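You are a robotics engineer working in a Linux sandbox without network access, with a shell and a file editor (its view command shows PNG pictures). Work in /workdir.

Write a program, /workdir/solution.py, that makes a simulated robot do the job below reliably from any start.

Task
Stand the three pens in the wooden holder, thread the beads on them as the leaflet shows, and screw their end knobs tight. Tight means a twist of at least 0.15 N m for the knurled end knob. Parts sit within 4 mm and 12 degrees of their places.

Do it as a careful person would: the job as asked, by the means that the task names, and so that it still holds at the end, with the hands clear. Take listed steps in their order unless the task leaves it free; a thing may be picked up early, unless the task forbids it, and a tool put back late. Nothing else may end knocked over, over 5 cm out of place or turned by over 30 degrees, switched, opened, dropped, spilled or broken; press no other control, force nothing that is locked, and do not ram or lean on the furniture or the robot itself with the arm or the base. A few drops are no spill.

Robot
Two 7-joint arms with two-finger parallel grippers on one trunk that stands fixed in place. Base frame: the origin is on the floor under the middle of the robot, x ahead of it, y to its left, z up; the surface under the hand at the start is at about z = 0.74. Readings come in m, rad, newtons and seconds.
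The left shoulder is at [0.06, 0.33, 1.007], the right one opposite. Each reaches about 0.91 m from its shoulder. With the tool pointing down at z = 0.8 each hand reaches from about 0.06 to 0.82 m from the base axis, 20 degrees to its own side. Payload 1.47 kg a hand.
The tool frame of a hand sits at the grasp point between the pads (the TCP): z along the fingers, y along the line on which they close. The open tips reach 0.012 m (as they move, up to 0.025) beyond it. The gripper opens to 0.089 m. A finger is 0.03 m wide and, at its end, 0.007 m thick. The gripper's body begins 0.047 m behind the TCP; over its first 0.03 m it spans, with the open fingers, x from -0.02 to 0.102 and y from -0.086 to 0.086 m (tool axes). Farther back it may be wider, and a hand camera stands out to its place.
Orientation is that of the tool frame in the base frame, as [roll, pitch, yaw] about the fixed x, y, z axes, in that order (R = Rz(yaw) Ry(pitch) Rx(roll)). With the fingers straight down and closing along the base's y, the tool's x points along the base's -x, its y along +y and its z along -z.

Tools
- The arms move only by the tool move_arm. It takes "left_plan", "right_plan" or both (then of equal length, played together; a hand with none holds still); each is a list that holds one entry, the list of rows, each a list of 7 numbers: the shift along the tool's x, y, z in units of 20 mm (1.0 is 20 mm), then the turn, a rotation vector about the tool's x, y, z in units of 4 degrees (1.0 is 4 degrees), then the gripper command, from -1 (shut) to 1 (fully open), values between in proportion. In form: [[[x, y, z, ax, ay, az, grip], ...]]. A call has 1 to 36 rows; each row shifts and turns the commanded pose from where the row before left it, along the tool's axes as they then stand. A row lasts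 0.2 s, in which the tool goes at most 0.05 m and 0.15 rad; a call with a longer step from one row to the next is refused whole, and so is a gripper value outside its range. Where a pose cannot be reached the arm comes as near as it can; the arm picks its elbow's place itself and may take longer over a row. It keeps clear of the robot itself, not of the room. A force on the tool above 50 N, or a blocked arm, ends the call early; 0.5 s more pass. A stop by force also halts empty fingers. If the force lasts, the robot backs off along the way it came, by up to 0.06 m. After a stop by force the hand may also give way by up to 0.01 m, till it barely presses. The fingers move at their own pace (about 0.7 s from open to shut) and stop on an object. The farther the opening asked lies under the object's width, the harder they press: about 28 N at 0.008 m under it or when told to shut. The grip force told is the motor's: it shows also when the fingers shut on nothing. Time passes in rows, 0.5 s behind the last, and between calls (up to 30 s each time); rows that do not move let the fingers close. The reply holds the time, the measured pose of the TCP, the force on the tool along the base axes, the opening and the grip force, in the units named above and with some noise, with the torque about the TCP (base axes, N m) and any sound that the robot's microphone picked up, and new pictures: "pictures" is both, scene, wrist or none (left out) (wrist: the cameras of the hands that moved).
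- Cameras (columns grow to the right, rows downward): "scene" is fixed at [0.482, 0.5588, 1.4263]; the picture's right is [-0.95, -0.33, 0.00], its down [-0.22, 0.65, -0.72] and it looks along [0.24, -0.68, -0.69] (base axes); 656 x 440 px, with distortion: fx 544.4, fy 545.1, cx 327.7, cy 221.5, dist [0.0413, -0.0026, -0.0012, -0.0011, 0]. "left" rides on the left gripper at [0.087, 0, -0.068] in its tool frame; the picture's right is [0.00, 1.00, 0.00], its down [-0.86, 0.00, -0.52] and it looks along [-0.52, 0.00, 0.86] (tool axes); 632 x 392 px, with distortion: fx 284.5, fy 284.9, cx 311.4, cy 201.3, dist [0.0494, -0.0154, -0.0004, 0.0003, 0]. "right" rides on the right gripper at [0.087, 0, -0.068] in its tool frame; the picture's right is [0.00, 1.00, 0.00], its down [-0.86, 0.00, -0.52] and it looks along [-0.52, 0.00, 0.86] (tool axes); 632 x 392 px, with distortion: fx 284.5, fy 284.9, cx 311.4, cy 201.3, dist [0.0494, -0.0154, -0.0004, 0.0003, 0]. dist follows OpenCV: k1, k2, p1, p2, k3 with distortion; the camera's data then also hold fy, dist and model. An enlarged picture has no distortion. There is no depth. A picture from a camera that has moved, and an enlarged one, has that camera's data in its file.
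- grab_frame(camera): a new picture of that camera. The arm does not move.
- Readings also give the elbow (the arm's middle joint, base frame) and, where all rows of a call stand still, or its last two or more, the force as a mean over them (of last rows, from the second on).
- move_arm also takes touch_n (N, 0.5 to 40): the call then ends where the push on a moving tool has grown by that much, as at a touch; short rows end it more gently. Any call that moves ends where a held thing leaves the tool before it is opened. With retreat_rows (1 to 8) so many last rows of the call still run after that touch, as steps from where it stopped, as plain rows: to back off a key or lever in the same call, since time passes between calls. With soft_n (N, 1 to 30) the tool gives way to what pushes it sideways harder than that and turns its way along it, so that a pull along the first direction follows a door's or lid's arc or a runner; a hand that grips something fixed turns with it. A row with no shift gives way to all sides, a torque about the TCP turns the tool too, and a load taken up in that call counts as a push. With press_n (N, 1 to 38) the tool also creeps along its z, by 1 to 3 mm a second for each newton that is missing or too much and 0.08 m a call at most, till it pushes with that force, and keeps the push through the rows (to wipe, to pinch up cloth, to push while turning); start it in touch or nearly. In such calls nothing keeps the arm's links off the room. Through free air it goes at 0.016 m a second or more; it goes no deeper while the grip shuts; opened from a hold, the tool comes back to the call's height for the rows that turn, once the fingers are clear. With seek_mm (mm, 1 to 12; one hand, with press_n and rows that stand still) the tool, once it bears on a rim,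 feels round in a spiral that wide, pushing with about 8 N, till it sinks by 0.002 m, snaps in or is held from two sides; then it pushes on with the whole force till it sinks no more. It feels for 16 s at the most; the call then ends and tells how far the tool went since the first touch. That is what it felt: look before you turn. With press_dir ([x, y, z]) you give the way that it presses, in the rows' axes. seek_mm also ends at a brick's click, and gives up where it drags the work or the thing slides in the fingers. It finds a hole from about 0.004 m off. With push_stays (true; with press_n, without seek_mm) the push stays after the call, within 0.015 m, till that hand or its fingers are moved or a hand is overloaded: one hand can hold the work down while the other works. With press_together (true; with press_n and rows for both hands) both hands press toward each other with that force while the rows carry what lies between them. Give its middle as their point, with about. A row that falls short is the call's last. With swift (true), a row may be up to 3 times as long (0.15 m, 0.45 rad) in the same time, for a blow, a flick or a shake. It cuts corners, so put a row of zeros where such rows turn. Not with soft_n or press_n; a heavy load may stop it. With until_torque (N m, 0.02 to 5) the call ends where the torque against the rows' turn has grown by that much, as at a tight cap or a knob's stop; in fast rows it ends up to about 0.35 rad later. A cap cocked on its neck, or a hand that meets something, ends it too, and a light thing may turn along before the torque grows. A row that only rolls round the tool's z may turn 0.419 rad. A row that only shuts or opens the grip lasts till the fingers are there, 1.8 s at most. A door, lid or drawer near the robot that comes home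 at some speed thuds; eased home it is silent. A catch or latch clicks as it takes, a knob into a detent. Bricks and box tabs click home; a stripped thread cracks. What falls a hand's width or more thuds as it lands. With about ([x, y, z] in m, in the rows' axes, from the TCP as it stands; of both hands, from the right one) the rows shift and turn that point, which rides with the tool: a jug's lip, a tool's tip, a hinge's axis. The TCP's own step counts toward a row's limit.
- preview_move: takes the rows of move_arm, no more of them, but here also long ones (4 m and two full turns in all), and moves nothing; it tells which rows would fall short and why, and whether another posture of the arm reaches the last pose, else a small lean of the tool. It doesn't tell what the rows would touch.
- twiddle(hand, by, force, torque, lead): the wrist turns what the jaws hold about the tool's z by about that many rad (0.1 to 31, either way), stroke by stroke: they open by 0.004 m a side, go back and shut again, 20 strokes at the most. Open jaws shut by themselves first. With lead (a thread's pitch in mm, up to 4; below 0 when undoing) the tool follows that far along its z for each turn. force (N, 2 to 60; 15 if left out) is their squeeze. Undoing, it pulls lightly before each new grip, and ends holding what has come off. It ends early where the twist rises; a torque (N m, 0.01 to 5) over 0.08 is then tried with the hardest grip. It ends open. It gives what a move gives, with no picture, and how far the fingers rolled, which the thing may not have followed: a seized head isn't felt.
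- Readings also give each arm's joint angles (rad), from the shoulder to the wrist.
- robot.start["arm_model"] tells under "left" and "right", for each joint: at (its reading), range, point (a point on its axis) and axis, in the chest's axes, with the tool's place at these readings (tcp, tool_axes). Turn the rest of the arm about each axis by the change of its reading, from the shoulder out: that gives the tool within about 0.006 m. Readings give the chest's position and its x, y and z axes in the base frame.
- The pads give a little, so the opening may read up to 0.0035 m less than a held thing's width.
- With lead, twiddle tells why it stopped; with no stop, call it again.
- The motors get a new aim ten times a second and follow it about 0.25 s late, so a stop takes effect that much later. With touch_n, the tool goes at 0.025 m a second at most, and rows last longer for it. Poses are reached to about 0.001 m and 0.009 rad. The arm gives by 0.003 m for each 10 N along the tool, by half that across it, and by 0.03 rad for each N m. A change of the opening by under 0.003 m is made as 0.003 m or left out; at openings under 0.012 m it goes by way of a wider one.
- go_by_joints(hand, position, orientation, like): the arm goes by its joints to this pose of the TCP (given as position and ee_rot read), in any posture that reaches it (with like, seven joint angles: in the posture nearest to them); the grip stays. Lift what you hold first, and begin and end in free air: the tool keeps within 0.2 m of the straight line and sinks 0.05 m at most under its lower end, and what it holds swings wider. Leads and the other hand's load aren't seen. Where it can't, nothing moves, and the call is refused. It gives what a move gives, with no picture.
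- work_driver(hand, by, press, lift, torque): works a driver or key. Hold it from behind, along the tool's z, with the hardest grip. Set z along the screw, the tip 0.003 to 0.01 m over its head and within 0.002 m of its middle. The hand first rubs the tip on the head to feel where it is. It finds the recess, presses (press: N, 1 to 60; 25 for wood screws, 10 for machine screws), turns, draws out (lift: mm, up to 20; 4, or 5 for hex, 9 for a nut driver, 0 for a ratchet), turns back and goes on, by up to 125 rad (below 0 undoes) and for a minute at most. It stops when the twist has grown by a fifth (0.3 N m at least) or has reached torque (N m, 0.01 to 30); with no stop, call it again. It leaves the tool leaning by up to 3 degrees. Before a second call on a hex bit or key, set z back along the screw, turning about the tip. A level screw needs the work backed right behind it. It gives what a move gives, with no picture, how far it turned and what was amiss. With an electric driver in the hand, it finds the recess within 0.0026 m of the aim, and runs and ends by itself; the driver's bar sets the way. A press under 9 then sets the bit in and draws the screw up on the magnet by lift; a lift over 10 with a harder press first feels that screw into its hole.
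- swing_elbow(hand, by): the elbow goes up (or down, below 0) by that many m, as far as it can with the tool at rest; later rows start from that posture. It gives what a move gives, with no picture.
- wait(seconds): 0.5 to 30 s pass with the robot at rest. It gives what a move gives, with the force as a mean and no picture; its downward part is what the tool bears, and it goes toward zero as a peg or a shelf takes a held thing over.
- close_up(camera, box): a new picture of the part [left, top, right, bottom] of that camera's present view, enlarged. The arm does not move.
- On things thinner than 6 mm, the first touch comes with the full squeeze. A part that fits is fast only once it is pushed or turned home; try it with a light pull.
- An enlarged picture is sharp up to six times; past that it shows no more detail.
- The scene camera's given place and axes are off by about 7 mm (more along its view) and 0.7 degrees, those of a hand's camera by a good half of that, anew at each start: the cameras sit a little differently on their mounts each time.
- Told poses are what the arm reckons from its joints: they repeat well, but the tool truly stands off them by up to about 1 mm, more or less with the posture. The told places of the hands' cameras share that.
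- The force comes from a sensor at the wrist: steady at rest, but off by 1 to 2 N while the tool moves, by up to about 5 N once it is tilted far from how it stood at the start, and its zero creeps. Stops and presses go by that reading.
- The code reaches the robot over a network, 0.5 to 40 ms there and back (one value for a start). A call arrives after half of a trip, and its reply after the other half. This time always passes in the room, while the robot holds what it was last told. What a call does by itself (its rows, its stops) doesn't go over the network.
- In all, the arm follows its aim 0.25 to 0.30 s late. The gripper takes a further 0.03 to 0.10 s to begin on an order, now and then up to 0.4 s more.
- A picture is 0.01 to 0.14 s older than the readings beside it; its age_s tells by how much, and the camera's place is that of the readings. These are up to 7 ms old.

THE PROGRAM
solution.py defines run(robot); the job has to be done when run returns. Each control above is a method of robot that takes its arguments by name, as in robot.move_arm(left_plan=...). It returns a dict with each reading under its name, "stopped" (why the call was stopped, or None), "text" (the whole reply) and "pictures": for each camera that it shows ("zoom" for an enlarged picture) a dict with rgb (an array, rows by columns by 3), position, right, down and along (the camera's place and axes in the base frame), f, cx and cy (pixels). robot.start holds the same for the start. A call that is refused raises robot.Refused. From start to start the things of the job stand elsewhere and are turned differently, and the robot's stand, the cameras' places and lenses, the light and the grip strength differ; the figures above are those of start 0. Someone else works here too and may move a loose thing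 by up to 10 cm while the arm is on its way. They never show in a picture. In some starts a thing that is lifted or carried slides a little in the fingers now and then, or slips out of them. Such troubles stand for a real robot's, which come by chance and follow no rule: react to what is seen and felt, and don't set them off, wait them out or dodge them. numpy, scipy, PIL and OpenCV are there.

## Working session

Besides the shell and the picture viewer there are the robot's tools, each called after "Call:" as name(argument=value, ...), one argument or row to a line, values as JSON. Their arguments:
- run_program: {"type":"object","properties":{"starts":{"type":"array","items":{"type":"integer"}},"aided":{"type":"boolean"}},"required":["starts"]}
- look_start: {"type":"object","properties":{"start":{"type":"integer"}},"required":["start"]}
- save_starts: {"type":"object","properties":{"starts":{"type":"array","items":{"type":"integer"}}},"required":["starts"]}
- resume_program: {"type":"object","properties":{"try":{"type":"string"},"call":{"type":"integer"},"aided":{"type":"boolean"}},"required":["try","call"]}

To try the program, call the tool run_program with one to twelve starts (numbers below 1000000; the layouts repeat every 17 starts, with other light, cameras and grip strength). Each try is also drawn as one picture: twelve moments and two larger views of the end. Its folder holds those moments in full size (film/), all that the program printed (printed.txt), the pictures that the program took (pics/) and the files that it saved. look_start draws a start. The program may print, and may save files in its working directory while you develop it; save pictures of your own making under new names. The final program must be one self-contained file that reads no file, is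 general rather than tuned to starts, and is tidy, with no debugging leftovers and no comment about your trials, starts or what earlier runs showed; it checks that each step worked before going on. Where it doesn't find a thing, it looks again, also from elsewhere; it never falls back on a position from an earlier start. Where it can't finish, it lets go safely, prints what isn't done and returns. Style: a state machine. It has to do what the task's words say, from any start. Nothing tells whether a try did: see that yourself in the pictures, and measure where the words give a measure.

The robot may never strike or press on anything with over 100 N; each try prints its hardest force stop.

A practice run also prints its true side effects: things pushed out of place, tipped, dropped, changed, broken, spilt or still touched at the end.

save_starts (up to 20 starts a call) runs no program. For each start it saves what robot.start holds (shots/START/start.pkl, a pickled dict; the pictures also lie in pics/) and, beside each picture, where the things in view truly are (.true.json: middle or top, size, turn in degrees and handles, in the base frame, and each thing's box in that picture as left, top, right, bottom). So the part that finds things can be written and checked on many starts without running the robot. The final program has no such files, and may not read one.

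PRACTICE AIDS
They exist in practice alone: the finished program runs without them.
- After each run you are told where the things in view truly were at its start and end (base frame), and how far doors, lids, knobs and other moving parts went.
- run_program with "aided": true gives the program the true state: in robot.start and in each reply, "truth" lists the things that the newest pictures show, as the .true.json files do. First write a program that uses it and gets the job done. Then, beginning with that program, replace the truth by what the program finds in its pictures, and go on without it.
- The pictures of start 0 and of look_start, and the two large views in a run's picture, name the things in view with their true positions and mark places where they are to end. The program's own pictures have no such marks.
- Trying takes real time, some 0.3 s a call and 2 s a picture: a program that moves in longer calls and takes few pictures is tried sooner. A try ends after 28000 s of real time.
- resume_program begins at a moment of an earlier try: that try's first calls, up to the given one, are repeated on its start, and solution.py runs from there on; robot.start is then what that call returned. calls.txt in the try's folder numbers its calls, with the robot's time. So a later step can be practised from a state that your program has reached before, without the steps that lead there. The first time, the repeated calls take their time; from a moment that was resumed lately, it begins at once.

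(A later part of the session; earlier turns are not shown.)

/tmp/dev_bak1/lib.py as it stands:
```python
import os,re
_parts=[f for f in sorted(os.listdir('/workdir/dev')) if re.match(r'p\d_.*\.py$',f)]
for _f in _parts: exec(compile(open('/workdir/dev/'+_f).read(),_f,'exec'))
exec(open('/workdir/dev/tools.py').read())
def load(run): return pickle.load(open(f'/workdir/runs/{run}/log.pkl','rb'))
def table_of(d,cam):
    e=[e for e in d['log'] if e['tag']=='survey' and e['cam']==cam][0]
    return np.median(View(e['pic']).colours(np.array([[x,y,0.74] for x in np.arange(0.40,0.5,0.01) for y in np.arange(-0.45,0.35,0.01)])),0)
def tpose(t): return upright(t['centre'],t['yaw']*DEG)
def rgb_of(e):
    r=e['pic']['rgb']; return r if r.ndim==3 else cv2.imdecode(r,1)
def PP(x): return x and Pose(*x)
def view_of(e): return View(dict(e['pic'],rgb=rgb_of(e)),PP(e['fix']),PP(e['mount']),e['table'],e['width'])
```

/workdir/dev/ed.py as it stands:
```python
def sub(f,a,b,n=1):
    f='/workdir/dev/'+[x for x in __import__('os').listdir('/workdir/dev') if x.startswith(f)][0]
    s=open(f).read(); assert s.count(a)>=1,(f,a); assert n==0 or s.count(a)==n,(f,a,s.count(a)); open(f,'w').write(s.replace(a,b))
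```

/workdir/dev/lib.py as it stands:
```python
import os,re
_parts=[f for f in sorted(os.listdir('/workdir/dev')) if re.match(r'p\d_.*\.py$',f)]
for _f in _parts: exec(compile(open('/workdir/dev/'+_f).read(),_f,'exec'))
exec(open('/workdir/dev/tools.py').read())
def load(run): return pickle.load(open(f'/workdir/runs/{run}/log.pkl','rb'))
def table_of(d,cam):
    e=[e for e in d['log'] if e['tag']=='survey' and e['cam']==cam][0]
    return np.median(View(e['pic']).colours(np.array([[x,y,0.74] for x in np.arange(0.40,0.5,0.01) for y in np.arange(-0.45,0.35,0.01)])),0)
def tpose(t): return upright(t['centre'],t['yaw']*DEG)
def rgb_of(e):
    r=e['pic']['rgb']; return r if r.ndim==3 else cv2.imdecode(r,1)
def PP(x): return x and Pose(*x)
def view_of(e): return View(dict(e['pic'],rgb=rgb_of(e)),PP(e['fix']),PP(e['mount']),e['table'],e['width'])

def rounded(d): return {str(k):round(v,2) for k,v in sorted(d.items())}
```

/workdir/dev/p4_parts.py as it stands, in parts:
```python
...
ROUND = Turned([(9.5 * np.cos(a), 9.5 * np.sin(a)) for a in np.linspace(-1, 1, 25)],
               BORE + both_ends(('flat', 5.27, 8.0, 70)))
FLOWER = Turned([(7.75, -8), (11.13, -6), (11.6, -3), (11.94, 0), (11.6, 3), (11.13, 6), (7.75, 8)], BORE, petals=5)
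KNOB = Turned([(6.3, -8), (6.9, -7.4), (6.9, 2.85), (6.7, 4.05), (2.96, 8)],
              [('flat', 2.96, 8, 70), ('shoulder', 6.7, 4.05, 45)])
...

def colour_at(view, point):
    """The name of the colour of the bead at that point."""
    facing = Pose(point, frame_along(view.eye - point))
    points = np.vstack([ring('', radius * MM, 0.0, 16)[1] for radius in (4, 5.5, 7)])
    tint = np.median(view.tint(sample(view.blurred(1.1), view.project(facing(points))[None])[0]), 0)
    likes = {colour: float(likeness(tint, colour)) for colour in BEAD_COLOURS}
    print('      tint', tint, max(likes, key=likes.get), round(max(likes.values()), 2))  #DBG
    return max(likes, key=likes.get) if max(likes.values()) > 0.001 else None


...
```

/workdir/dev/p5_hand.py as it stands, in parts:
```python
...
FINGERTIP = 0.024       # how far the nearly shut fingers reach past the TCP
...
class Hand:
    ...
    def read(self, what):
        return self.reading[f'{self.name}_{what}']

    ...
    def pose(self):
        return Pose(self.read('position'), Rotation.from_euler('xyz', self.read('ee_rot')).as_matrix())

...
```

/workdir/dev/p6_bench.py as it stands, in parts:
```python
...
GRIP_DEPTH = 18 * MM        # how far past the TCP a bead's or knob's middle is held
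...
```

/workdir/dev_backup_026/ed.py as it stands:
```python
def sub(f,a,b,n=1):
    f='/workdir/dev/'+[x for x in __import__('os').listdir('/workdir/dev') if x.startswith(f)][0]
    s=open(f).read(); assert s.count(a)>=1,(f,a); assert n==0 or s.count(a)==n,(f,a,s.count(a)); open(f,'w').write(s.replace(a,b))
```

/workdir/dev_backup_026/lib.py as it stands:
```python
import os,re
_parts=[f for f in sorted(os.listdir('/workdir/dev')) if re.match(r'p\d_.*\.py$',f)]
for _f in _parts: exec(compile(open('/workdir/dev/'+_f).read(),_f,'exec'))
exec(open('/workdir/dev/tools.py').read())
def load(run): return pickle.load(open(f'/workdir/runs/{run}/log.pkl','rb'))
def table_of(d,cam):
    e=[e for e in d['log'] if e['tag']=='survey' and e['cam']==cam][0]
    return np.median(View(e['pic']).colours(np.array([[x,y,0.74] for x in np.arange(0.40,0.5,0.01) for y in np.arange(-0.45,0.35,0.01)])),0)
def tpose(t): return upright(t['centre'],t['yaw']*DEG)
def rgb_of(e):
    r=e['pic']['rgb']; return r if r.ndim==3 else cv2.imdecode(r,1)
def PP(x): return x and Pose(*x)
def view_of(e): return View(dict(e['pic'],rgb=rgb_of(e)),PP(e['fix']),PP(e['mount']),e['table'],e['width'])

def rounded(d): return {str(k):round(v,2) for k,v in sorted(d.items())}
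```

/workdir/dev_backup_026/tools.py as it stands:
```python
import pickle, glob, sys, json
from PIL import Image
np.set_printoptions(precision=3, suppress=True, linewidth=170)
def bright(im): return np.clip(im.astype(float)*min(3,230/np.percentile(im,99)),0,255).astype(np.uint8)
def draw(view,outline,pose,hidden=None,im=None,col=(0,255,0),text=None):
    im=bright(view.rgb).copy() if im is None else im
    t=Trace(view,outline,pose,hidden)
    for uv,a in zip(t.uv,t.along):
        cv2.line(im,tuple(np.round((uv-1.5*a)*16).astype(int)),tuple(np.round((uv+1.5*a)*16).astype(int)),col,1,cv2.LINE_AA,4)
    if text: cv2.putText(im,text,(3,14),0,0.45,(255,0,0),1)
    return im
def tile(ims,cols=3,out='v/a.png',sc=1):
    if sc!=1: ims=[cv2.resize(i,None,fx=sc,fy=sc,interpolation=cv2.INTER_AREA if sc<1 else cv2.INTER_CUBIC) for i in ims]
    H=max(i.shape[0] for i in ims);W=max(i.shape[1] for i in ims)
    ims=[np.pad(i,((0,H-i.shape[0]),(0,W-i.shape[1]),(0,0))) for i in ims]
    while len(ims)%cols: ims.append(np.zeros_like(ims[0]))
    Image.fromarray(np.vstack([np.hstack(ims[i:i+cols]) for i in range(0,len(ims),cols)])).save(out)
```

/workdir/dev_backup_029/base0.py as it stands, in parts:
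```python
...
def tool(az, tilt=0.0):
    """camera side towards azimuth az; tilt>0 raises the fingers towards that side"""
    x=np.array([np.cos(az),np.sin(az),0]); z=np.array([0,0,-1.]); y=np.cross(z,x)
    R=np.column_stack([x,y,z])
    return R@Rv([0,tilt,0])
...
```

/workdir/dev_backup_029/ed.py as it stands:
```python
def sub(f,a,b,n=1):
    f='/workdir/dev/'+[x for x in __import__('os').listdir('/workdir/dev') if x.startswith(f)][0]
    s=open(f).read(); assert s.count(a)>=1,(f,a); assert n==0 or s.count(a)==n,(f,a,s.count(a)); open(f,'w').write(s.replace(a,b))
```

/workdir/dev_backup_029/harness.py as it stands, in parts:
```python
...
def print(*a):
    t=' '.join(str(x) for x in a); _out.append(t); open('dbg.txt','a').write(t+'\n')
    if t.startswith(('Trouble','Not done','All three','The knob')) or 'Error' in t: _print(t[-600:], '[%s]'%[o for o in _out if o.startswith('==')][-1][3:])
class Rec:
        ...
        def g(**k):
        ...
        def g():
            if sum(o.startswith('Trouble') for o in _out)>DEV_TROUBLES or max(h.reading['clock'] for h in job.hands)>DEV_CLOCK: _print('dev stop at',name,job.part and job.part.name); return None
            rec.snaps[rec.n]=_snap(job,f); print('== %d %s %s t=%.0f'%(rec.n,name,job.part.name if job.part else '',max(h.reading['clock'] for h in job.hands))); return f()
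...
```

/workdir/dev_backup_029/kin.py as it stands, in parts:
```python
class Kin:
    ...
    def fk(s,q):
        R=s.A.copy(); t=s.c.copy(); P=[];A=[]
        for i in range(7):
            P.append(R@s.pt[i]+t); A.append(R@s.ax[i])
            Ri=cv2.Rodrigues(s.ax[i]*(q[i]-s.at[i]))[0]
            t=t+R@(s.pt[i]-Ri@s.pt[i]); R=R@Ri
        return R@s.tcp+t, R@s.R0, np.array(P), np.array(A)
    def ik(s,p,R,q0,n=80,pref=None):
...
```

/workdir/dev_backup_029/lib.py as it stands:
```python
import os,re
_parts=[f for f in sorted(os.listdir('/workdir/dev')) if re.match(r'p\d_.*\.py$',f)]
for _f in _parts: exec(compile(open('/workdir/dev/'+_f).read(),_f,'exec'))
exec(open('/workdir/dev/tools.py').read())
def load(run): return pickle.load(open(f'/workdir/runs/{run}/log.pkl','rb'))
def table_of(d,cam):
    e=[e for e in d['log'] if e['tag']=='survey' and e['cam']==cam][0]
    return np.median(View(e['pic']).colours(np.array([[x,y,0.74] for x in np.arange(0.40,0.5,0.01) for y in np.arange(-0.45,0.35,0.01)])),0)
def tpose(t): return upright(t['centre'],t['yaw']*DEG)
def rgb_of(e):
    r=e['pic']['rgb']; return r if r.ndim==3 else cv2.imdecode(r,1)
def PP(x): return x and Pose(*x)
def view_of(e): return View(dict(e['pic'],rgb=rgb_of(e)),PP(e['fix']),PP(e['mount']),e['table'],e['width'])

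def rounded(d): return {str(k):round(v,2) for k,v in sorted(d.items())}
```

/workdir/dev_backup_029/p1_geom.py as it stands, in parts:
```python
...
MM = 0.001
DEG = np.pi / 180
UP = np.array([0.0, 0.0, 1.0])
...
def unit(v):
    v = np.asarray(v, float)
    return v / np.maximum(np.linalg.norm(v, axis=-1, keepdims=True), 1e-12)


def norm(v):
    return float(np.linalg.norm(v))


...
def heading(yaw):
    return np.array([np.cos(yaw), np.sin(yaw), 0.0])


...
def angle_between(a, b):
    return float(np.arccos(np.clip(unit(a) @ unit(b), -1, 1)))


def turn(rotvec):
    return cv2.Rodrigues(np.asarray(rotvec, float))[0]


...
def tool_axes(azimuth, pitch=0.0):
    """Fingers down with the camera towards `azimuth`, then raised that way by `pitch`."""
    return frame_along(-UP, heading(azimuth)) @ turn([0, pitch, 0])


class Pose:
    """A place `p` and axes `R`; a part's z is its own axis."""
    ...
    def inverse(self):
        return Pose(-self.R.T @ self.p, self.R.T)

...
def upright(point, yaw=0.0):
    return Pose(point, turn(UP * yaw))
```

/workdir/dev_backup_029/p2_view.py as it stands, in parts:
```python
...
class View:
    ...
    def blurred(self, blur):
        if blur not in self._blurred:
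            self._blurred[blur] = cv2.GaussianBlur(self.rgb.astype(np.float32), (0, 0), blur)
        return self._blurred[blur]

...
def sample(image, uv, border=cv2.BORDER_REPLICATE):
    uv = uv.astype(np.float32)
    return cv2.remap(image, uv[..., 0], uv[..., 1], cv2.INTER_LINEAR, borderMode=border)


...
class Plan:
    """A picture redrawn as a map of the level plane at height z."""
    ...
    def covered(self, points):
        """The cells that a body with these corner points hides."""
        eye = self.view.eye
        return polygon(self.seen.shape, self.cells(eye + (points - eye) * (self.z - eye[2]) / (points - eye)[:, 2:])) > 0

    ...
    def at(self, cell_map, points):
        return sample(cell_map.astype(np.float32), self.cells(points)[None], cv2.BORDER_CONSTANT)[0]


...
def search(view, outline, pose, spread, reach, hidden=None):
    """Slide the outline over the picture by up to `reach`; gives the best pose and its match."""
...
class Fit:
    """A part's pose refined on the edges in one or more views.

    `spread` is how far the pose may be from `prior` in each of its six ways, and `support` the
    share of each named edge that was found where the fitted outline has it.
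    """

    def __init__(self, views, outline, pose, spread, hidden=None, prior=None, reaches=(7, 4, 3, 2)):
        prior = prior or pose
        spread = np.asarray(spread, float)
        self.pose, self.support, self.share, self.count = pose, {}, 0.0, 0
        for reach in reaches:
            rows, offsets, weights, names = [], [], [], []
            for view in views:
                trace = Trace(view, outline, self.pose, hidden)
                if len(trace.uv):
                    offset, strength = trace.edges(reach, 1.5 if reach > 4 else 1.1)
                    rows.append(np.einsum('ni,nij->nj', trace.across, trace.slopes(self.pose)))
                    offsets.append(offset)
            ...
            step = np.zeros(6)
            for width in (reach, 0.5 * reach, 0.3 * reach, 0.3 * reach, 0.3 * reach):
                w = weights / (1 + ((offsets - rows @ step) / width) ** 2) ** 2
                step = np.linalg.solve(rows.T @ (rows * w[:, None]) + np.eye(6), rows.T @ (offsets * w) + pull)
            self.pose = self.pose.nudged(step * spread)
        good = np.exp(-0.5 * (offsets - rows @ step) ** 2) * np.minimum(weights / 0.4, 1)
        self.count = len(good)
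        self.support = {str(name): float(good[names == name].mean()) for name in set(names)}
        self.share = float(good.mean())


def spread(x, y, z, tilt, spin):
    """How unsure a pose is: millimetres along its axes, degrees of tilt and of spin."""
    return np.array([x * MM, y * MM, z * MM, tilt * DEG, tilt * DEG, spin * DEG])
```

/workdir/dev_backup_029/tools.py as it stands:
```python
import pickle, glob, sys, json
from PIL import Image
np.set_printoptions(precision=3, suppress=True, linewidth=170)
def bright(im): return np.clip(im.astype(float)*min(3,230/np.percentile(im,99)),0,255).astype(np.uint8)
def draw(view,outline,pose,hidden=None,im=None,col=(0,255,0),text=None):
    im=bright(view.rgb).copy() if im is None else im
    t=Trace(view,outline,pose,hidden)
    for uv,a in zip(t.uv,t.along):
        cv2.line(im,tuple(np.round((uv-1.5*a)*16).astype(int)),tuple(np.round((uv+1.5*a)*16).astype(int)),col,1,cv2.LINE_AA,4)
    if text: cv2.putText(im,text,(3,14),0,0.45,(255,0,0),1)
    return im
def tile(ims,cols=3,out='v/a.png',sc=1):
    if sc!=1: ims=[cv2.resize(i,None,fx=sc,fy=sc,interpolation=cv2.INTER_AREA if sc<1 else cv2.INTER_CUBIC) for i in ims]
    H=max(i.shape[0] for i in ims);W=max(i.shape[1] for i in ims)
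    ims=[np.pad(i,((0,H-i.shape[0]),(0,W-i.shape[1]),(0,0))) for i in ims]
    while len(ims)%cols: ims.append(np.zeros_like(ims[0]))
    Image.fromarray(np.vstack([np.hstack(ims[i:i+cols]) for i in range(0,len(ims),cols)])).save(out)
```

View /workdir/v/a.png

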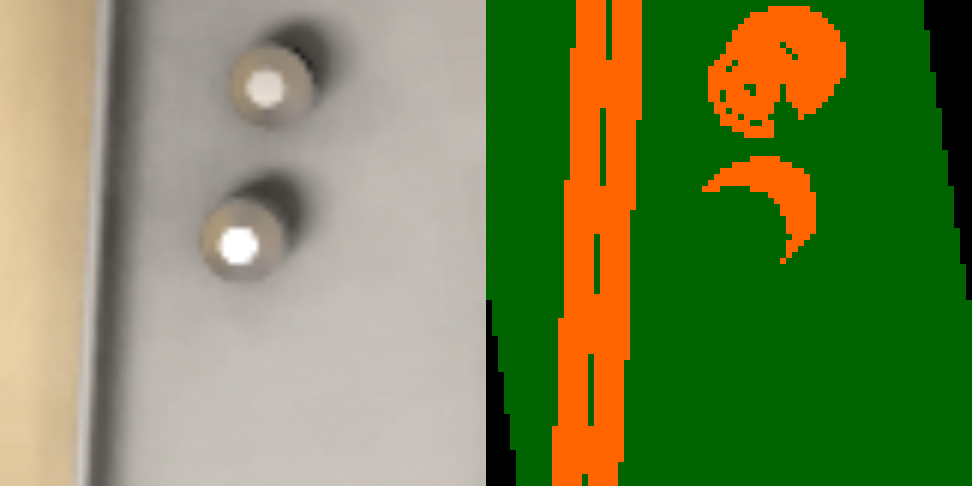

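```bash
cd /workdir && cat > dev/t18.py <<'E'
exec(open('/workdir/dev/lib.py').read())
ims=[]
def sharp(plan):
    a=cv2.GaussianBlur(plan.tint,(0,0),0.8)
    b=cv2.GaussianBlur(a,(0,0),1.2)
    return np.linalg.norm(a-b,axis=-1)
for run,name,k in (('030_start19','knob of the teal',0),('030_start17','knob of the pink',0),('030_start18','white round',0),('030_start20','knob of the teal',0),('030_start22','knob of the purple',0),('030_start24','red flower',0),('030_start26','knob of the teal',0),('030_start29','blue round',0),('030_start31','knob of the pink',0)):
    d=load(run); L=d['log']
    i=[i for i,e in enumerate(L) if e['part'] and e['part'].startswith(name) and e['tag']=='pick_turned/refit_turned'][k]
    v=view_of(L[i-1]); pose=PP(L[i]['pose'])
    plan = Plan(v, pose.p[2], pose.p - 0.04, pose.p + 0.04,0.5*MM)
    s=sharp(plan); print(run,np.median(s[plan.seen]),np.percentile(s[plan.seen],90))
    im=sample(v.blurred(1),plan.uv).astype(np.uint8)
    m=(s>0.012)&plan.seen
    ims+=[bright(im),np.dstack([m*255,np.clip(s*5000,0,255),m*0]).astype(np.uint8)]
tile(ims,6,sc=1.3)
E
python dev/t18.py
```

```text
030_start19 0.002139153 0.02089046
030_start17 0.004051805 0.020482423
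030_start18 0.003427193 0.009494612
030_start20 0.0034132528 0.017004436
030_start22 0.004489502 0.01965508
030_start24 0.0027929556 0.028713372
030_start26 0.0038634276 0.017340582
030_start29 0.004707808 0.02814064
030_start31 0.0031569665 0.02087058
```

View /workdir/v/a.png

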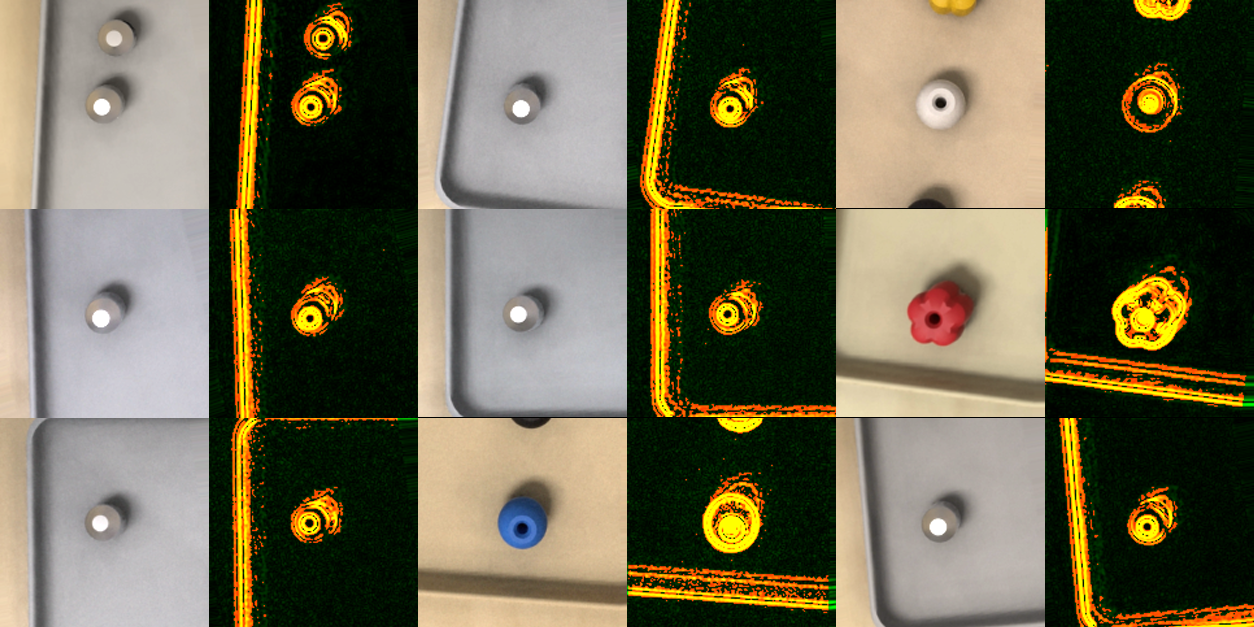

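```bash
cd /workdir && cp -r dev dev_backup_030 && cat > dev/t18.py <<'E'
exec(open('/workdir/dev/lib.py').read())
d=load('030_start19'); e=d['log'][159]; v=view_of(e)
pose=upright([0.604,0.19,0.754]); radius=KNOB.radius
plan = Plan(v, pose.p[2], pose.p - 0.04, pose.p + 0.04,0.5*MM)
a=cv2.GaussianBlur(plan.tint,(0,0),0.8); s=np.linalg.norm(a-cv2.GaussianBlur(a,(0,0),1.2),axis=-1)
own=plan.covered(pose(1.25 * KNOB.surface[::23]))
busy=cv2.morphologyEx(((s>0.025)&plan.seen&~own).astype(np.uint8),cv2.MORPH_CLOSE,np.ones((5,5),np.uint8))
P=3*MM
ends = np.array([[x, side * (radius + P + y), FINGERTIP] for x in np.linspace(-17, 17, 19) * MM for y in np.linspace(-1, 10, 7) * MM for side in (1, -1)])
for az in np.arange(-97,90,15):
    out=[]
    for aside in (0,9*MM,-9*MM):
        axes=tool_axes(az*DEG); g=Pose(pose.p-axes@[aside,0,GRIP_DEPTH],axes)
        out.append(round(float(plan.at(busy,g(ends)).mean()),3))
    print(az,out)
im=sample(v.blurred(1),plan.uv).astype(np.uint8)
tile([cv2.resize(bright(im),None,fx=3,fy=3),cv2.resize(np.dstack([busy*255,plan.seen*100,busy*0]).astype(np.uint8),None,fx=3,fy=3,interpolation=0)],2)
E
python dev/t18.py
```

```text
-97 [0.015, 0.001, 0.077]
-82 [0.006, 0.023, 0.004]
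-67 [0.031, 0.081, 0.018]
-52 [0.047, 0.106, 0.07]
-37 [0.066, 0.093, 0.096]
-22 [0.048, 0.078, 0.039]
-7 [0.019, 0.121, 0.019]
8 [0.02, 0.149, 0.019]
23 [0.033, 0.091, 0.021]
38 [0.064, 0.122, 0.012]
53 [0.079, 0.165, 0.009]
68 [0.053, 0.189, 0.01]
83 [0.015, 0.077, 0.001]
```

View /workdir/v/a.png

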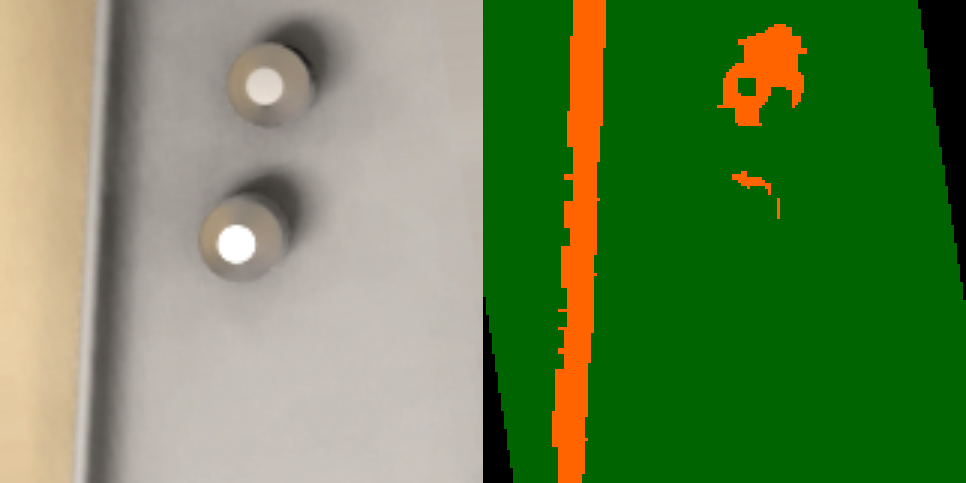

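```bash
cd /workdir && cat > dev/t19.py <<'E'
exec(open('/workdir/dev/lib.py').read()); exec(open('/workdir/dev/kin.py').read())
starts=[(s,pickle.load(open(f'shots/{s}/start.pkl','rb'))) for s in range(17)]+[(r[-7:],load(r[5:])['start']) for r in sorted(glob.glob('runs/030*'))]
body=np.array([[x,y,z] for x in (-0.055,0.104) for y in (-0.06,0.06) for z in (-0.1,-0.047)]+[[0,y,z] for y in (-0.086,0.086) for z in (-0.05,)]+[[0,0,0.024]])
for name,st in starts:
    out=[]
    for h in ('left','right'):
        side=1 if h=='left' else -1; K=Kin(st,h); q0=np.array(st[h+'_joint angles'])
        q1,e=K.ik(np.array([0.55,0.3*side,0.99]),tool_axes(-25*DEG*side,10*DEG),[0,-0.1,0,2.1,0,1,-0.4])
        T=[K.fk(q0+t*(q1-q0)) for t in np.linspace(0,1,21)]
        B=np.array([body@t[1].T+t[0] for t in T]); E=np.array([t[2][3] for t in T])
        y=(B[...,1]*side)
        out.append(f"{h[0]} z {B[...,2].min():.2f} y0 {y[0].min():.2f}..{y[0].max():.2f} y {y.min():.2f}..{y.max():.2f} x<{B[...,0].max():.2f} elb {E[0,1]*side:.2f}->{(E[:,1]*side).min():.2f}..{(E[:,1]*side).max():.2f}")
    print(name,' | '.join(out))
E
python dev/t19.py
```

```text
0 l z 0.97 y0 0.10..0.27 y 0.09..0.38 x<0.66 elb 0.37->0.33..0.37 | r z 0.97 y0 0.11..0.28 y 0.09..0.38 x<0.66 elb 0.45->0.33..0.45
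1 l z 0.97 y0 0.08..0.25 y 0.08..0.38 x<0.66 elb 0.35->0.33..0.35 | r z 0.97 y0 0.09..0.26 y 0.08..0.38 x<0.66 elb 0.43->0.33..0.43
2 l z 0.97 y0 0.07..0.24 y 0.07..0.38 x<0.66 elb 0.35->0.33..0.35 | r z 0.97 y0 0.07..0.25 y 0.07..0.38 x<0.66 elb 0.41->0.33..0.41
3 l z 0.97 y0 0.05..0.22 y 0.05..0.38 x<0.66 elb 0.34->0.33..0.34 | r z 0.97 y0 0.19..0.36 y 0.13..0.38 x<0.66 elb 0.52->0.33..0.52
4 l z 0.97 y0 0.12..0.29 y 0.11..0.38 x<0.66 elb 0.38->0.33..0.38 | r z 0.97 y0 0.13..0.30 y 0.11..0.38 x<0.66 elb 0.47->0.33..0.47
5 l z 0.97 y0 0.04..0.22 y 0.04..0.38 x<0.66 elb 0.39->0.33..0.39 | r z 0.97 y0 0.12..0.29 y 0.10..0.38 x<0.66 elb 0.46->0.33..0.46
6 l z 0.97 y0 0.00..0.18 y 0.00..0.38 x<0.66 elb 0.36->0.33..0.36 | r z 0.97 y0 0.16..0.33 y 0.12..0.38 x<0.66 elb 0.49->0.33..0.49
7 l z 0.97 y0 0.14..0.32 y 0.12..0.38 x<0.66 elb 0.41->0.33..0.41 | r z 0.97 y0 0.12..0.30 y 0.11..0.38 x<0.66 elb 0.47->0.33..0.47
8 l z 0.97 y0 0.05..0.22 y 0.05..0.38 x<0.66 elb 0.34->0.33..0.34 | r z 0.97 y0 0.47..0.65 y 0.21..0.66 x<0.66 elb 0.24->0.24..0.33
9 l z 0.97 y0 0.12..0.29 y 0.10..0.38 x<0.66 elb 0.37->0.33..0.37 | r z 0.97 y0 0.11..0.28 y 0.09..0.38 x<0.66 elb 0.45->0.33..0.45
10 l z 0.97 y0 0.09..0.26 y 0.08..0.38 x<0.66 elb 0.36->0.33..0.36 | r z 0.97 y0 0.46..0.63 y 0.21..0.65 x<0.66 elb 0.24->0.24..0.33
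11 l z 0.97 y0 0.22..0.39 y 0.18..0.39 x<0.66 elb 0.46->0.33..0.46 | r z 0.97 y0 0.06..0.23 y 0.06..0.38 x<0.66 elb 0.40->0.33..0.40
12 l z 0.97 y0 0.04..0.21 y 0.04..0.38 x<0.66 elb 0.40->0.33..0.40 | r z 0.97 y0 0.14..0.31 y 0.11..0.38 x<0.66 elb 0.48->0.33..0.48
13 l z 0.97 y0 0.10..0.27 y 0.09..0.38 x<0.66 elb 0.40->0.33..0.40 | r z 0.97 y0 0.04..0.21 y 0.04..0.38 x<0.66 elb 0.31->0.31..0.33
14 l z 0.97 y0 0.05..0.23 y 0.05..0.38 x<0.66 elb 0.35->0.33..0.35 | r z 0.90 y0 0.22..0.39 y 0.14..0.39 x<0.66 elb 0.46->0.33..0.46
15 l z 0.97 y0 0.07..0.24 y 0.07..0.38 x<0.66 elb 0.35->0.33..0.35 | r z 0.97 y0 0.07..0.24 y 0.07..0.38 x<0.66 elb 0.40->0.33..0.40
16 l z 0.97 y0 0.04..0.21 y 0.04..0.38 x<0.66 elb 0.33->0.33..0.33 | r z 0.97 y0 0.13..0.30 y 0.11..0.38 x<0.66 elb 0.47->0.33..0.47
start17 l z 0.97 y0 0.05..0.22 y 0.05..0.38 x<0.66 elb 0.33->0.33..0.33 | r z 0.97 y0 0.19..0.36 y 0.16..0.38 x<0.66 elb 0.47->0.33..0.47
start18 l z 0.97 y0 0.07..0.24 y 0.07..0.38 x<0.66 elb 0.35->0.33..0.35 | r z 0.97 y0 0.46..0.63 y 0.21..0.64 x<0.66 elb 0.24->0.24..0.33
start19 l z 0.97 y0 0.09..0.26 y 0.09..0.38 x<0.66 elb 0.36->0.33..0.36 | r z 0.97 y0 0.07..0.24 y 0.06..0.38 x<0.66 elb 0.42->0.33..0.42
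start20 l z 0.97 y0 0.04..0.21 y 0.04..0.38 x<0.66 elb 0.40->0.33..0.40 | r z 0.97 y0 0.20..0.37 y 0.14..0.38 x<0.66 elb 0.51->0.33..0.51
start22 l z 0.97 y0 0.07..0.25 y 0.07..0.38 x<0.66 elb 0.35->0.33..0.35 | r z 0.97 y0 0.16..0.33 y 0.15..0.38 x<0.66 elb 0.52->0.33..0.52
start24 l z 0.97 y0 0.08..0.25 y 0.06..0.38 x<0.66 elb 0.44->0.33..0.44 | r z 0.97 y0 0.07..0.24 y 0.07..0.38 x<0.66 elb 0.41->0.33..0.41
start26 l z 0.97 y0 0.14..0.31 y 0.13..0.38 x<0.66 elb 0.42->0.33..0.42 | r z 0.97 y0 0.08..0.25 y 0.07..0.38 x<0.66 elb 0.42->0.33..0.42
start27 l z 0.97 y0 0.10..0.27 y 0.09..0.38 x<0.66 elb 0.37->0.33..0.37 | r z 0.97 y0 0.15..0.32 y 0.14..0.38 x<0.66 elb 0.46->0.33..0.46
start29 l z 0.97 y0 0.01..0.18 y 0.01..0.38 x<0.66 elb 0.31->0.31..0.33 | r z 0.97 y0 0.26..0.43 y 0.21..0.46 x<0.66 elb 0.25->0.25..0.33
start31 l z 0.97 y0 0.06..0.23 y 0.05..0.38 x<0.66 elb 0.41->0.33..0.41 | r z 0.97 y0 0.46..0.63 y 0.21..0.64 x<0.66 elb 0.24->0.24..0.33
start32 l z 0.97 y0 0.11..0.28 y 0.10..0.38 x<0.66 elb 0.37->0.33..0.37 | r z 0.97 y0 0.06..0.23 y 0.06..0.38 x<0.66 elb 0.39->0.33..0.39
start40 l z 0.95 y0 -0.05..0.12 y -0.05..0.38 x<0.66 elb 0.29->0.29..0.33 | r z 0.97 y0 0.24..0.41 y 0.21..0.45 x<0.66 elb 0.17->0.17..0.33
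```

```bash
cd /workdir && cat > dev/t20.py <<'E'
exec(open('/workdir/dev/lib.py').read())
d=load('030_start19'); L=d['log']
ii=[i for i,e in enumerate(L) if 155<=e['n']<=163 and 'measure_turned' in e['tag']]
ims=[]
for i in ii:
    e=L[i]; v=view_of(e); print(i,e['n'],[t for t in e['truth'] if t['name']=='white round bead'], v.tool.axis)
    held=PP(e['held']); was=v.tool*held
    ims.append(draw(v,ROUND,was,behind_fingers))
    ims.append(bright(v.rgb))
tile(ims,2,sc=0.9)
E
python dev/t20.py; grep -n -i "leaves\|slipped\|left the" runs/017_start4/printed.txt | cut -c1-250 | head -5; sed -n 14,60p runs/030_start32/dbg.txt | grep -n -A12 "find_part white round" | cut -c1-200 | head -30
```

```text
57 159 [{'name': 'white round bead', 'centre': [0.299, -0.015, 0.923], 'size': [0.019, 0.019, 0.016], 'yaw': -38.0, 'tilt': 13, 'foot_top_z': [0.912, 0.934]}] [-0.002  0.    -1.   ]
58 161 [{'name': 'white round bead', 'centre': [0.358, 0.001, 0.902], 'size': [0.019, 0.019, 0.016], 'yaw': -37.0, 'tilt': 26, 'foot_top_z': [0.89, 0.913]}] [-0.365 -0.11  -0.924]
14:   [call 336 move_arm stopped: stopped in row 27 (left hand): the held thing left the tool; the commanded pose is now the measured one]
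15:stroke 34.2 [ 1.6 -3.1 -1.8] az -127.0 F [0.9, -0.1, 2.3] T [0.01, 0.13, 0.0] w 0.0 22.5 t 512 stopped in row 27 (left hand): the held thing left the tool;
44:== 145 find_part white round bead t=222
45-   swing left [ 0.2  0.2  0.2  1.8 -0.   1.2 -1.4] [ 0.  -0.1 -0.   2.1  0.1  1.  -0.4] [0.0949, 0.329, 1.3029] [-0.4  0.3  0.2]
46-   candidate [ 0.464 -0.586  0.754] [0.3, 0.35, 0.56, 0.37] [ 0.46  -0.592  0.754] [-0.01  -0.64   0.769]
47-      tint [-0.326 -0.073 -0.157] white 0.98
```

View /workdir/v/a.png

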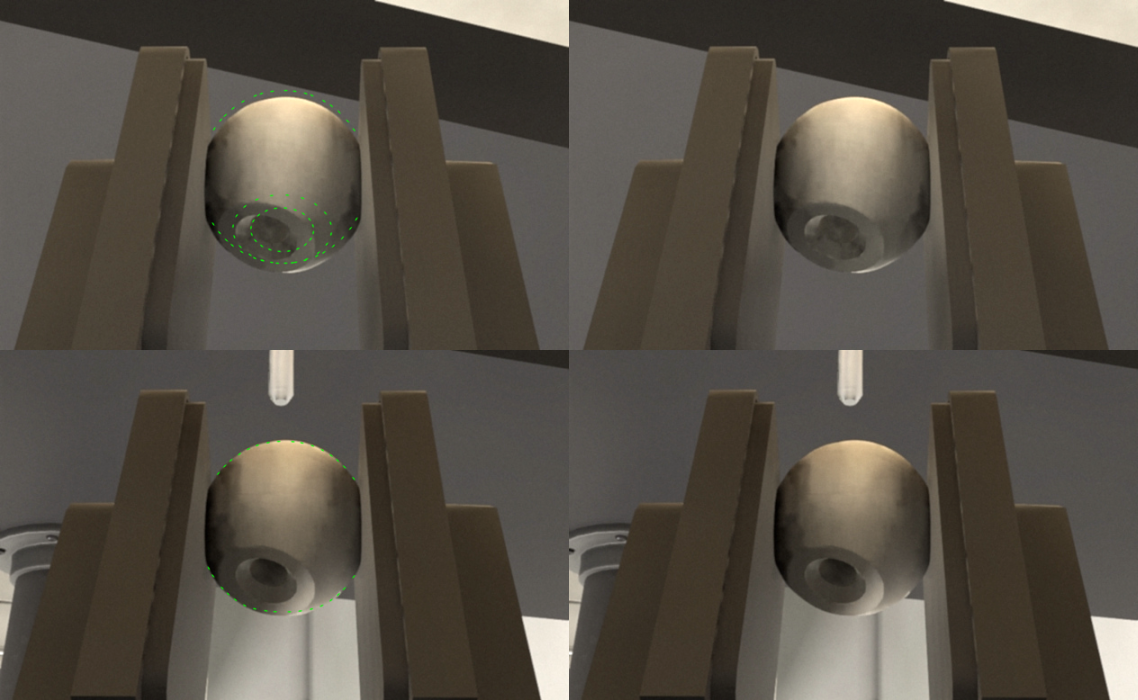

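```bash
cd /workdir && python - <<'E'
exec(open('dev/ed.py').read())
sub('p2',"""    `spread` is how far the pose may be from `prior` in each of its six ways, and `support` the
    share of each named edge that was found where the fitted outline has it.
""","""    `spread` is how far the pose may be from `prior` in each of its six ways, and `support` the
    share of each named edge that was found where the fitted outline has it. `share` is that of
    the whole outline, and `score` also grows with how much of an outline there is to be seen.
""")
sub('p2',"self.pose, self.support, self.share, self.count = pose, {}, 0.0, 0","self.pose, self.support, self.share, self.count, self.score = pose, {}, 0.0, 0, 0.0")
sub('p2',"""        self.share = float(good.mean())
""","""        self.share = float(good.mean())
        self.score = (self.share - 0.42) * self.count
""")
sub('p4',"""def colour_at(view, point):""","""def fit_held(view, shape, was):
    \"\"\"The best fit of a shape that was at that pose in the fingers and may have slid or tipped since.\"\"\"
    fits = []
    for size, count in ((0, 1), (13, 6), (26, 8), (40, 4)):
        for way in np.arange(count) * 2 * np.pi / count:
            start = Pose(was.p, turn(view.tool.R @ heading(way) * size * DEG) @ was.R)
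            pose, _ = search(view, shape, start, spread(2, 2, 3, 0.01, 0.01), 8 * MM, behind_fingers)
            fits.append(Fit([view], shape, pose, spread(1.5, 1.5, 3, 4, 5 if shape.petals else 0.01), behind_fingers))
        best = max(fits, key=lambda fit: fit.score)
        if best.share > 0.72 and best.support.get('flat' if shape is KNOB else 'mouth', 0) > 0.6:
            break
    return best


def colour_at(view, point):""")
E
cat > dev/t21.py <<'E'
exec(open('/workdir/dev/lib.py').read())
import time
rng=np.random.default_rng(0)
def shape_of(n): return KNOB if 'knob' in n else FLOWER if 'flower' in n else ROUND
d=load('030_start19')
for i in (57,58):
    e=d['log'][i]; v=view_of(e); f=fit_held(v,ROUND,v.tool*PP(d['log'][57]['held'])); print(i,(v.tool.inverse()*f.pose).axis,f.pose.axis,round(angle_between(f.pose.axis,UP)/DEG),rounded(f.support),round(f.score))
for run in sys.argv[1:]:
    L=load(run)['log']; seen=set()
    for e in L:
        if 'measure_turned' in e['tag'] and e['part'] not in seen:
            seen.add(e['part']); v=view_of(e); sh=shape_of(e['part']); was=v.tool*PP(e['held']); t=time.time()
            f0=fit_held(v,sh,was); t=time.time()-t; out=[]
            for size in (13,20,28):
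                a=rng.uniform(0,6.28) if sh is ROUND else rng.choice([1,-1])*np.pi/2+rng.normal()*0.2
                w=Pose(was.p+v.tool.R@(rng.normal(size=3)*[1.5,0.2,1.5]*MM),turn(v.tool.R@heading(a)*size*DEG)@was.R)
                f=fit_held(v,sh,w); out.append((round(angle_between(f.pose.axis,f0.pose.axis)/DEG),round(norm(np.cross(f.pose.p-f0.pose.p,unit(f.pose.p-v.eye)))/MM,1)))
            print(run[-2:],e['part'][:14].ljust(14),round(angle_between(f0.pose.axis,was.axis)/DEG),round(f0.share,2),round(f0.score),rounded(f0.support),round(t,1),out)
E
python dev/t21.py 030_start17 030_start20 030_start24 > /tmp/a.txt & python dev/t21.py 030_start18 030_start22 030_start31 > /tmp/b.txt; wait; cat /tmp/a.txt; tail -n +3 /tmp/b.txt
```

```text
57 [-0.003 -0.222 -0.975] [-0.062  0.212  0.975] 13 {'flat': 0.8, 'mouth': 0.86, 'rim': 0.88} 32
58 [-0.006 -0.22  -0.975] [0.289 0.317 0.903] 25 {'flat': 0.8, 'mouth': 0.87, 'rim': 0.83} 30
17 white round be 0 0.81 30 {'flat': 0.81, 'mouth': 0.76, 'rim': 0.85} 0.1 [(0, 0.0), (27, 0.0), (30, 0.0)]
17 orange round b 0 0.84 32 {'flat': 0.93, 'mouth': 0.78, 'rim': 0.82} 0.0 [(0, 0.0), (34, 0.0), (30, 0.0)]
17 green round be 0 0.84 31 {'flat': 0.91, 'mouth': 0.78, 'rim': 0.84} 0.0 [(0, 0.0), (1, 0.2), (0, 0.0)]
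17 red flower bea 0 0.91 25 {'mouth': 0.89, 'rim': 0.93} 0.1 [(0, 0.0), (2, 0.1), (16, 0.2)]
17 white flower b 1 0.89 23 {'mouth': 0.81, 'rim': 0.94} 0.1 [(5, 0.0), (0, 0.0), (0, 0.0)]
17 yellow flower  0 0.93 25 {'mouth': 0.89, 'rim': 0.95} 0.0 [(5, 0.1), (0, 0.0), (0, 0.0)]
17 yellow round b 0 0.83 31 {'flat': 0.81, 'mouth': 0.89, 'rim': 0.8} 0.0 [(1, 0.1), (30, 0.0), (31, 0.0)]
17 blue round bea 1 0.83 30 {'flat': 0.89, 'mouth': 0.8, 'rim': 0.82} 0.1 [(13, 0.0), (36, 0.0), (0, 0.0)]
17 pink round bea 0 0.9 35 {'flat': 0.94, 'mouth': 0.9, 'rim': 0.87} 0.0 [(0, 0.0), (0, 0.0), (0, 0.0)]
17 knob of the pi 1 0.94 23 {'flat': 0.95, 'rim': 0.92} 0.0 [(0, 0.0), (0, 0.0), (0, 0.0)]
17 knob of the te 1 0.92 23 {'flat': 0.92, 'rim': 0.92} 0.0 [(0, 0.0), (0, 0.0), (0, 0.0)]
17 knob of the pu 1 0.9 22 {'flat': 0.95, 'rim': 0.87} 0.0 [(0, 0.0), (0, 0.0), (0, 0.0)]
20 white round be 0 0.86 33 {'flat': 0.8, 'mouth': 0.81, 'rim': 0.93} 0.0 [(0, 0.0), (2, 0.0), (0, 0.0)]
20 orange round b 0 0.82 30 {'flat': 0.82, 'mouth': 0.75, 'rim': 0.87} 0.0 [(0, 0.0), (20, 0.0), (30, 0.0)]
20 green round be 0 0.87 33 {'flat': 0.94, 'mouth': 0.84, 'rim': 0.85} 0.0 [(0, 0.0), (0, 0.0), (1, 0.0)]
20 red flower bea 0 0.89 24 {'mouth': 0.89, 'rim': 0.88} 0.0 [(38, 1.1), (44, 0.3), (0, 0.0)]
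20 white flower b 1 0.86 22 {'mouth': 0.79, 'rim': 0.91} 0.0 [(0, 0.0), (31, 0.8), (4, 0.2)]
20 yellow flower  0 0.85 21 {'mouth': 0.81, 'rim': 0.87} 0.0 [(1, 0.0), (1, 0.1), (0, 0.0)]
20 yellow round b 0 0.86 33 {'flat': 0.9, 'mouth': 0.74, 'rim': 0.91} 0.0 [(8, 0.0), (28, 0.0), (35, 0.0)]
20 blue round bea 0 0.85 32 {'flat': 0.89, 'mouth': 0.75, 'rim': 0.88} 0.0 [(24, 0.0), (29, 0.0), (0, 0.0)]
20 pink round bea 0 0.86 33 {'flat': 0.89, 'mouth': 0.83, 'rim': 0.86} 0.0 [(0, 0.0), (0, 0.0), (0, 0.0)]
20 knob of the pi 1 0.85 26 {'flat': 0.92, 'rim': 0.93, 'shoulder': 0.63} 0.0 [(0, 0.0), (2, 0.3), (0, 0.0)]
20 knob of the te 1 0.9 21 {'flat': 0.96, 'rim': 0.85} 0.0 [(0, 0.0), (0, 0.0), (0, 0.0)]
20 knob of the pu 1 0.89 27 {'flat': 0.95, 'rim': 0.92, 'shoulder': 0.74} 0.0 [(0, 0.0), (0, 0.0), (0, 0.0)]
24 white round be 0 0.79 28 {'flat': 0.82, 'mouth': 0.76, 'rim': 0.78} 0.0 [(0, 0.0), (3, 0.1), (45, 0.1)]
24 orange round b 0 0.84 31 {'flat': 0.85, 'mouth': 0.83, 'rim': 0.84} 0.0 [(0, 0.0), (0, 0.0), (0, 0.0)]
24 green round be 0 0.82 30 {'flat': 0.86, 'mouth': 0.65, 'rim': 0.9} 0.0 [(0, 0.0), (1, 0.1), (0, 0.0)]
24 red flower bea 1 0.83 21 {'mouth': 0.81, 'rim': 0.84} 0.0 [(0, 0.0), (0, 0.0), (5, 0.3)]
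24 white flower b 0 0.84 21 {'mouth': 0.78, 'rim': 0.89} 0.0 [(2, 0.1), (3, 0.1), (4, 0.1)]
24 yellow flower  1 0.89 25 {'mouth': 0.85, 'rim': 0.92} 0.0 [(0, 0.0), (2, 0.0), (0, 0.0)]
24 yellow round b 0 0.86 33 {'flat': 0.85, 'mouth': 0.84, 'rim': 0.88} 0.0 [(0, 0.0), (0, 0.0), (44, 0.0)]
24 blue round bea 0 0.86 33 {'flat': 0.86, 'mouth': 0.9, 'rim': 0.85} 0.0 [(0, 0.0), (2, 0.2), (1, 0.2)]
24 pink round bea 0 0.86 33 {'flat': 0.84, 'mouth': 0.82, 'rim': 0.9} 0.0 [(0, 0.0), (30, 0.0), (0, 0.0)]
24 knob of the pi 1 0.9 29 {'flat': 0.96, 'rim': 0.9, 'shoulder': 0.82} 0.0 [(0, 0.0), (2, 0.4), (0, 0.0)]
24 knob of the te 2 0.81 24 {'flat': 0.95, 'rim': 0.76, 'shoulder': 0.72} 0.0 [(0, 0.0), (3, 0.4), (0, 0.0)]
24 knob of the pu 1 0.88 29 {'flat': 0.94, 'rim': 0.85, 'shoulder': 0.82} 0.0 [(0, 0.0), (9, 0.4), (0, 0.0)]
18 white round be 0 0.86 34 {'flat': 0.88, 'mouth': 0.83, 'rim': 0.87} 0.1 [(0, 0.0), (0, 0.0), (0, 0.0)]
18 orange round b 0 0.86 33 {'flat': 0.9, 'mouth': 0.76, 'rim': 0.89} 0.0 [(0, 0.0), (26, 0.0), (35, 0.0)]
18 green round be 1 0.84 31 {'flat': 0.81, 'mouth': 0.78, 'rim': 0.88} 0.0 [(14, 0.0), (19, 0.0), (1, 0.1)]
18 red flower bea 0 0.91 25 {'mouth': 0.89, 'rim': 0.92} 0.0 [(0, 0.0), (23, 0.4), (0, 0.0)]
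18 white flower b 0 0.9 24 {'mouth': 0.86, 'rim': 0.92} 0.0 [(0, 0.0), (0, 0.0), (2, 0.1)]
18 yellow flower  0 0.9 24 {'mouth': 0.87, 'rim': 0.91} 0.0 [(0, 0.0), (41, 3.5), (0, 0.0)]
18 yellow round b 0 0.89 35 {'flat': 0.95, 'mouth': 0.81, 'rim': 0.9} 0.0 [(0, 0.0), (0, 0.0), (43, 0.0)]
18 blue round bea 0 0.88 34 {'flat': 0.88, 'mouth': 0.85, 'rim': 0.9} 0.0 [(0, 0.0), (24, 0.0), (1, 0.2)]
18 pink round bea 0 0.87 35 {'flat': 0.84, 'mouth': 0.8, 'rim': 0.93} 0.0 [(13, 0.0), (30, 0.0), (27, 0.0)]
18 knob of the pi 1 0.92 23 {'flat': 0.91, 'rim': 0.94} 0.0 [(0, 0.0), (0, 0.0), (0, 0.0)]
18 knob of the te 1 0.83 24 {'flat': 0.87, 'rim': 0.9, 'shoulder': 0.64} 0.0 [(2, 0.4), (0, 0.0), (0, 0.0)]
18 knob of the pu 1 0.85 26 {'flat': 0.89, 'rim': 0.91, 'shoulder': 0.67} 0.0 [(0, 0.0), (0, 0.0), (0, 0.0)]
22 white round be 1 0.84 31 {'flat': 0.9, 'mouth': 0.81, 'rim': 0.82} 0.0 [(0, 0.0), (31, 0.0), (0, 0.0)]
22 orange round b 0 0.86 33 {'flat': 0.85, 'mouth': 0.84, 'rim': 0.89} 0.0 [(0, 0.0), (31, 0.0), (40, 0.0)]
22 green round be 0 0.88 34 {'flat': 0.88, 'mouth': 0.84, 'rim': 0.9} 0.0 [(0, 0.0), (0, 0.0), (28, 0.0)]
22 red flower bea 1 0.83 21 {'mouth': 0.82, 'rim': 0.84} 0.0 [(2, 0.4), (0, 0.0), (0, 0.0)]
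22 white flower b 0 0.84 22 {'mouth': 0.77, 'rim': 0.88} 0.0 [(0, 0.0), (0, 0.0), (5, 0.2)]
22 yellow flower  0 0.87 23 {'mouth': 0.86, 'rim': 0.88} 0.0 [(4, 0.6), (0, 0.0), (0, 0.0)]
22 yellow round b 0 0.88 34 {'flat': 0.89, 'mouth': 0.88, 'rim': 0.87} 0.1 [(0, 0.0), (0, 0.0), (0, 0.0)]
22 blue round bea 0 0.88 34 {'flat': 0.87, 'mouth': 0.83, 'rim': 0.91} 0.0 [(0, 0.0), (0, 0.0), (0, 0.0)]
22 pink round bea 0 0.83 30 {'flat': 0.8, 'mouth': 0.86, 'rim': 0.83} 0.0 [(0, 0.0), (0, 0.0), (0, 0.0)]
22 knob of the pi 1 0.94 23 {'flat': 0.95, 'rim': 0.93} 0.0 [(3, 0.4), (2, 0.4), (0, 0.0)]
22 knob of the te 1 0.93 22 {'flat': 0.96, 'rim': 0.9} 0.0 [(0, 0.0), (0, 0.0), (0, 0.0)]
22 knob of the pu 1 0.9 22 {'flat': 0.96, 'rim': 0.85} 0.0 [(0, 0.0), (0, 0.0), (0, 0.0)]
31 white round be 0 0.88 34 {'flat': 0.81, 'mouth': 0.83, 'rim': 0.94} 0.0 [(16, 0.0), (0, 0.0), (32, 0.0)]
31 orange round b 0 0.87 33 {'flat': 0.87, 'mouth': 0.87, 'rim': 0.87} 0.0 [(0, 0.0), (30, 0.0), (29, 0.0)]
31 green round be 0 0.85 33 {'flat': 0.88, 'mouth': 0.87, 'rim': 0.82} 0.0 [(0, 0.0), (0, 0.0), (0, 0.0)]
31 red flower bea 1 0.9 24 {'mouth': 0.86, 'rim': 0.93} 0.1 [(0, 0.0), (21, 0.6), (23, 3.5)]
31 white flower b 0 0.87 22 {'mouth': 0.76, 'rim': 0.94} 0.0 [(2, 0.0), (0, 0.0), (1, 0.0)]
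31 yellow flower  0 0.93 26 {'mouth': 0.93, 'rim': 0.93} 0.0 [(0, 0.0), (1, 0.0), (0, 0.0)]
31 yellow round b 17 0.91 36 {'flat': 0.9, 'mouth': 0.88, 'rim': 0.94} 0.3 [(10, 0.0), (0, 0.0), (0, 0.0)]
31 blue round bea 0 0.88 35 {'flat': 0.91, 'mouth': 0.9, 'rim': 0.85} 0.0 [(0, 0.0), (1, 0.2), (1, 0.2)]
31 pink round bea 0 0.87 34 {'flat': 0.91, 'mouth': 0.87, 'rim': 0.85} 0.0 [(0, 0.0), (0, 0.0), (0, 0.0)]
31 knob of the pi 0 0.84 25 {'flat': 0.88, 'rim': 0.92, 'shoulder': 0.65} 0.0 [(0, 0.0), (3, 0.5), (0, 0.0)]
31 knob of the te 1 0.87 26 {'flat': 0.94, 'rim': 0.91, 'shoulder': 0.7} 0.0 [(0, 0.0), (3, 0.5), (0, 0.0)]
31 knob of the pu 1 0.93 32 {'flat': 0.93, 'rim': 0.97, 'shoulder': 0.88} 0.0 [(0, 0.0), (0, 0.0), (0, 0.0)]
```

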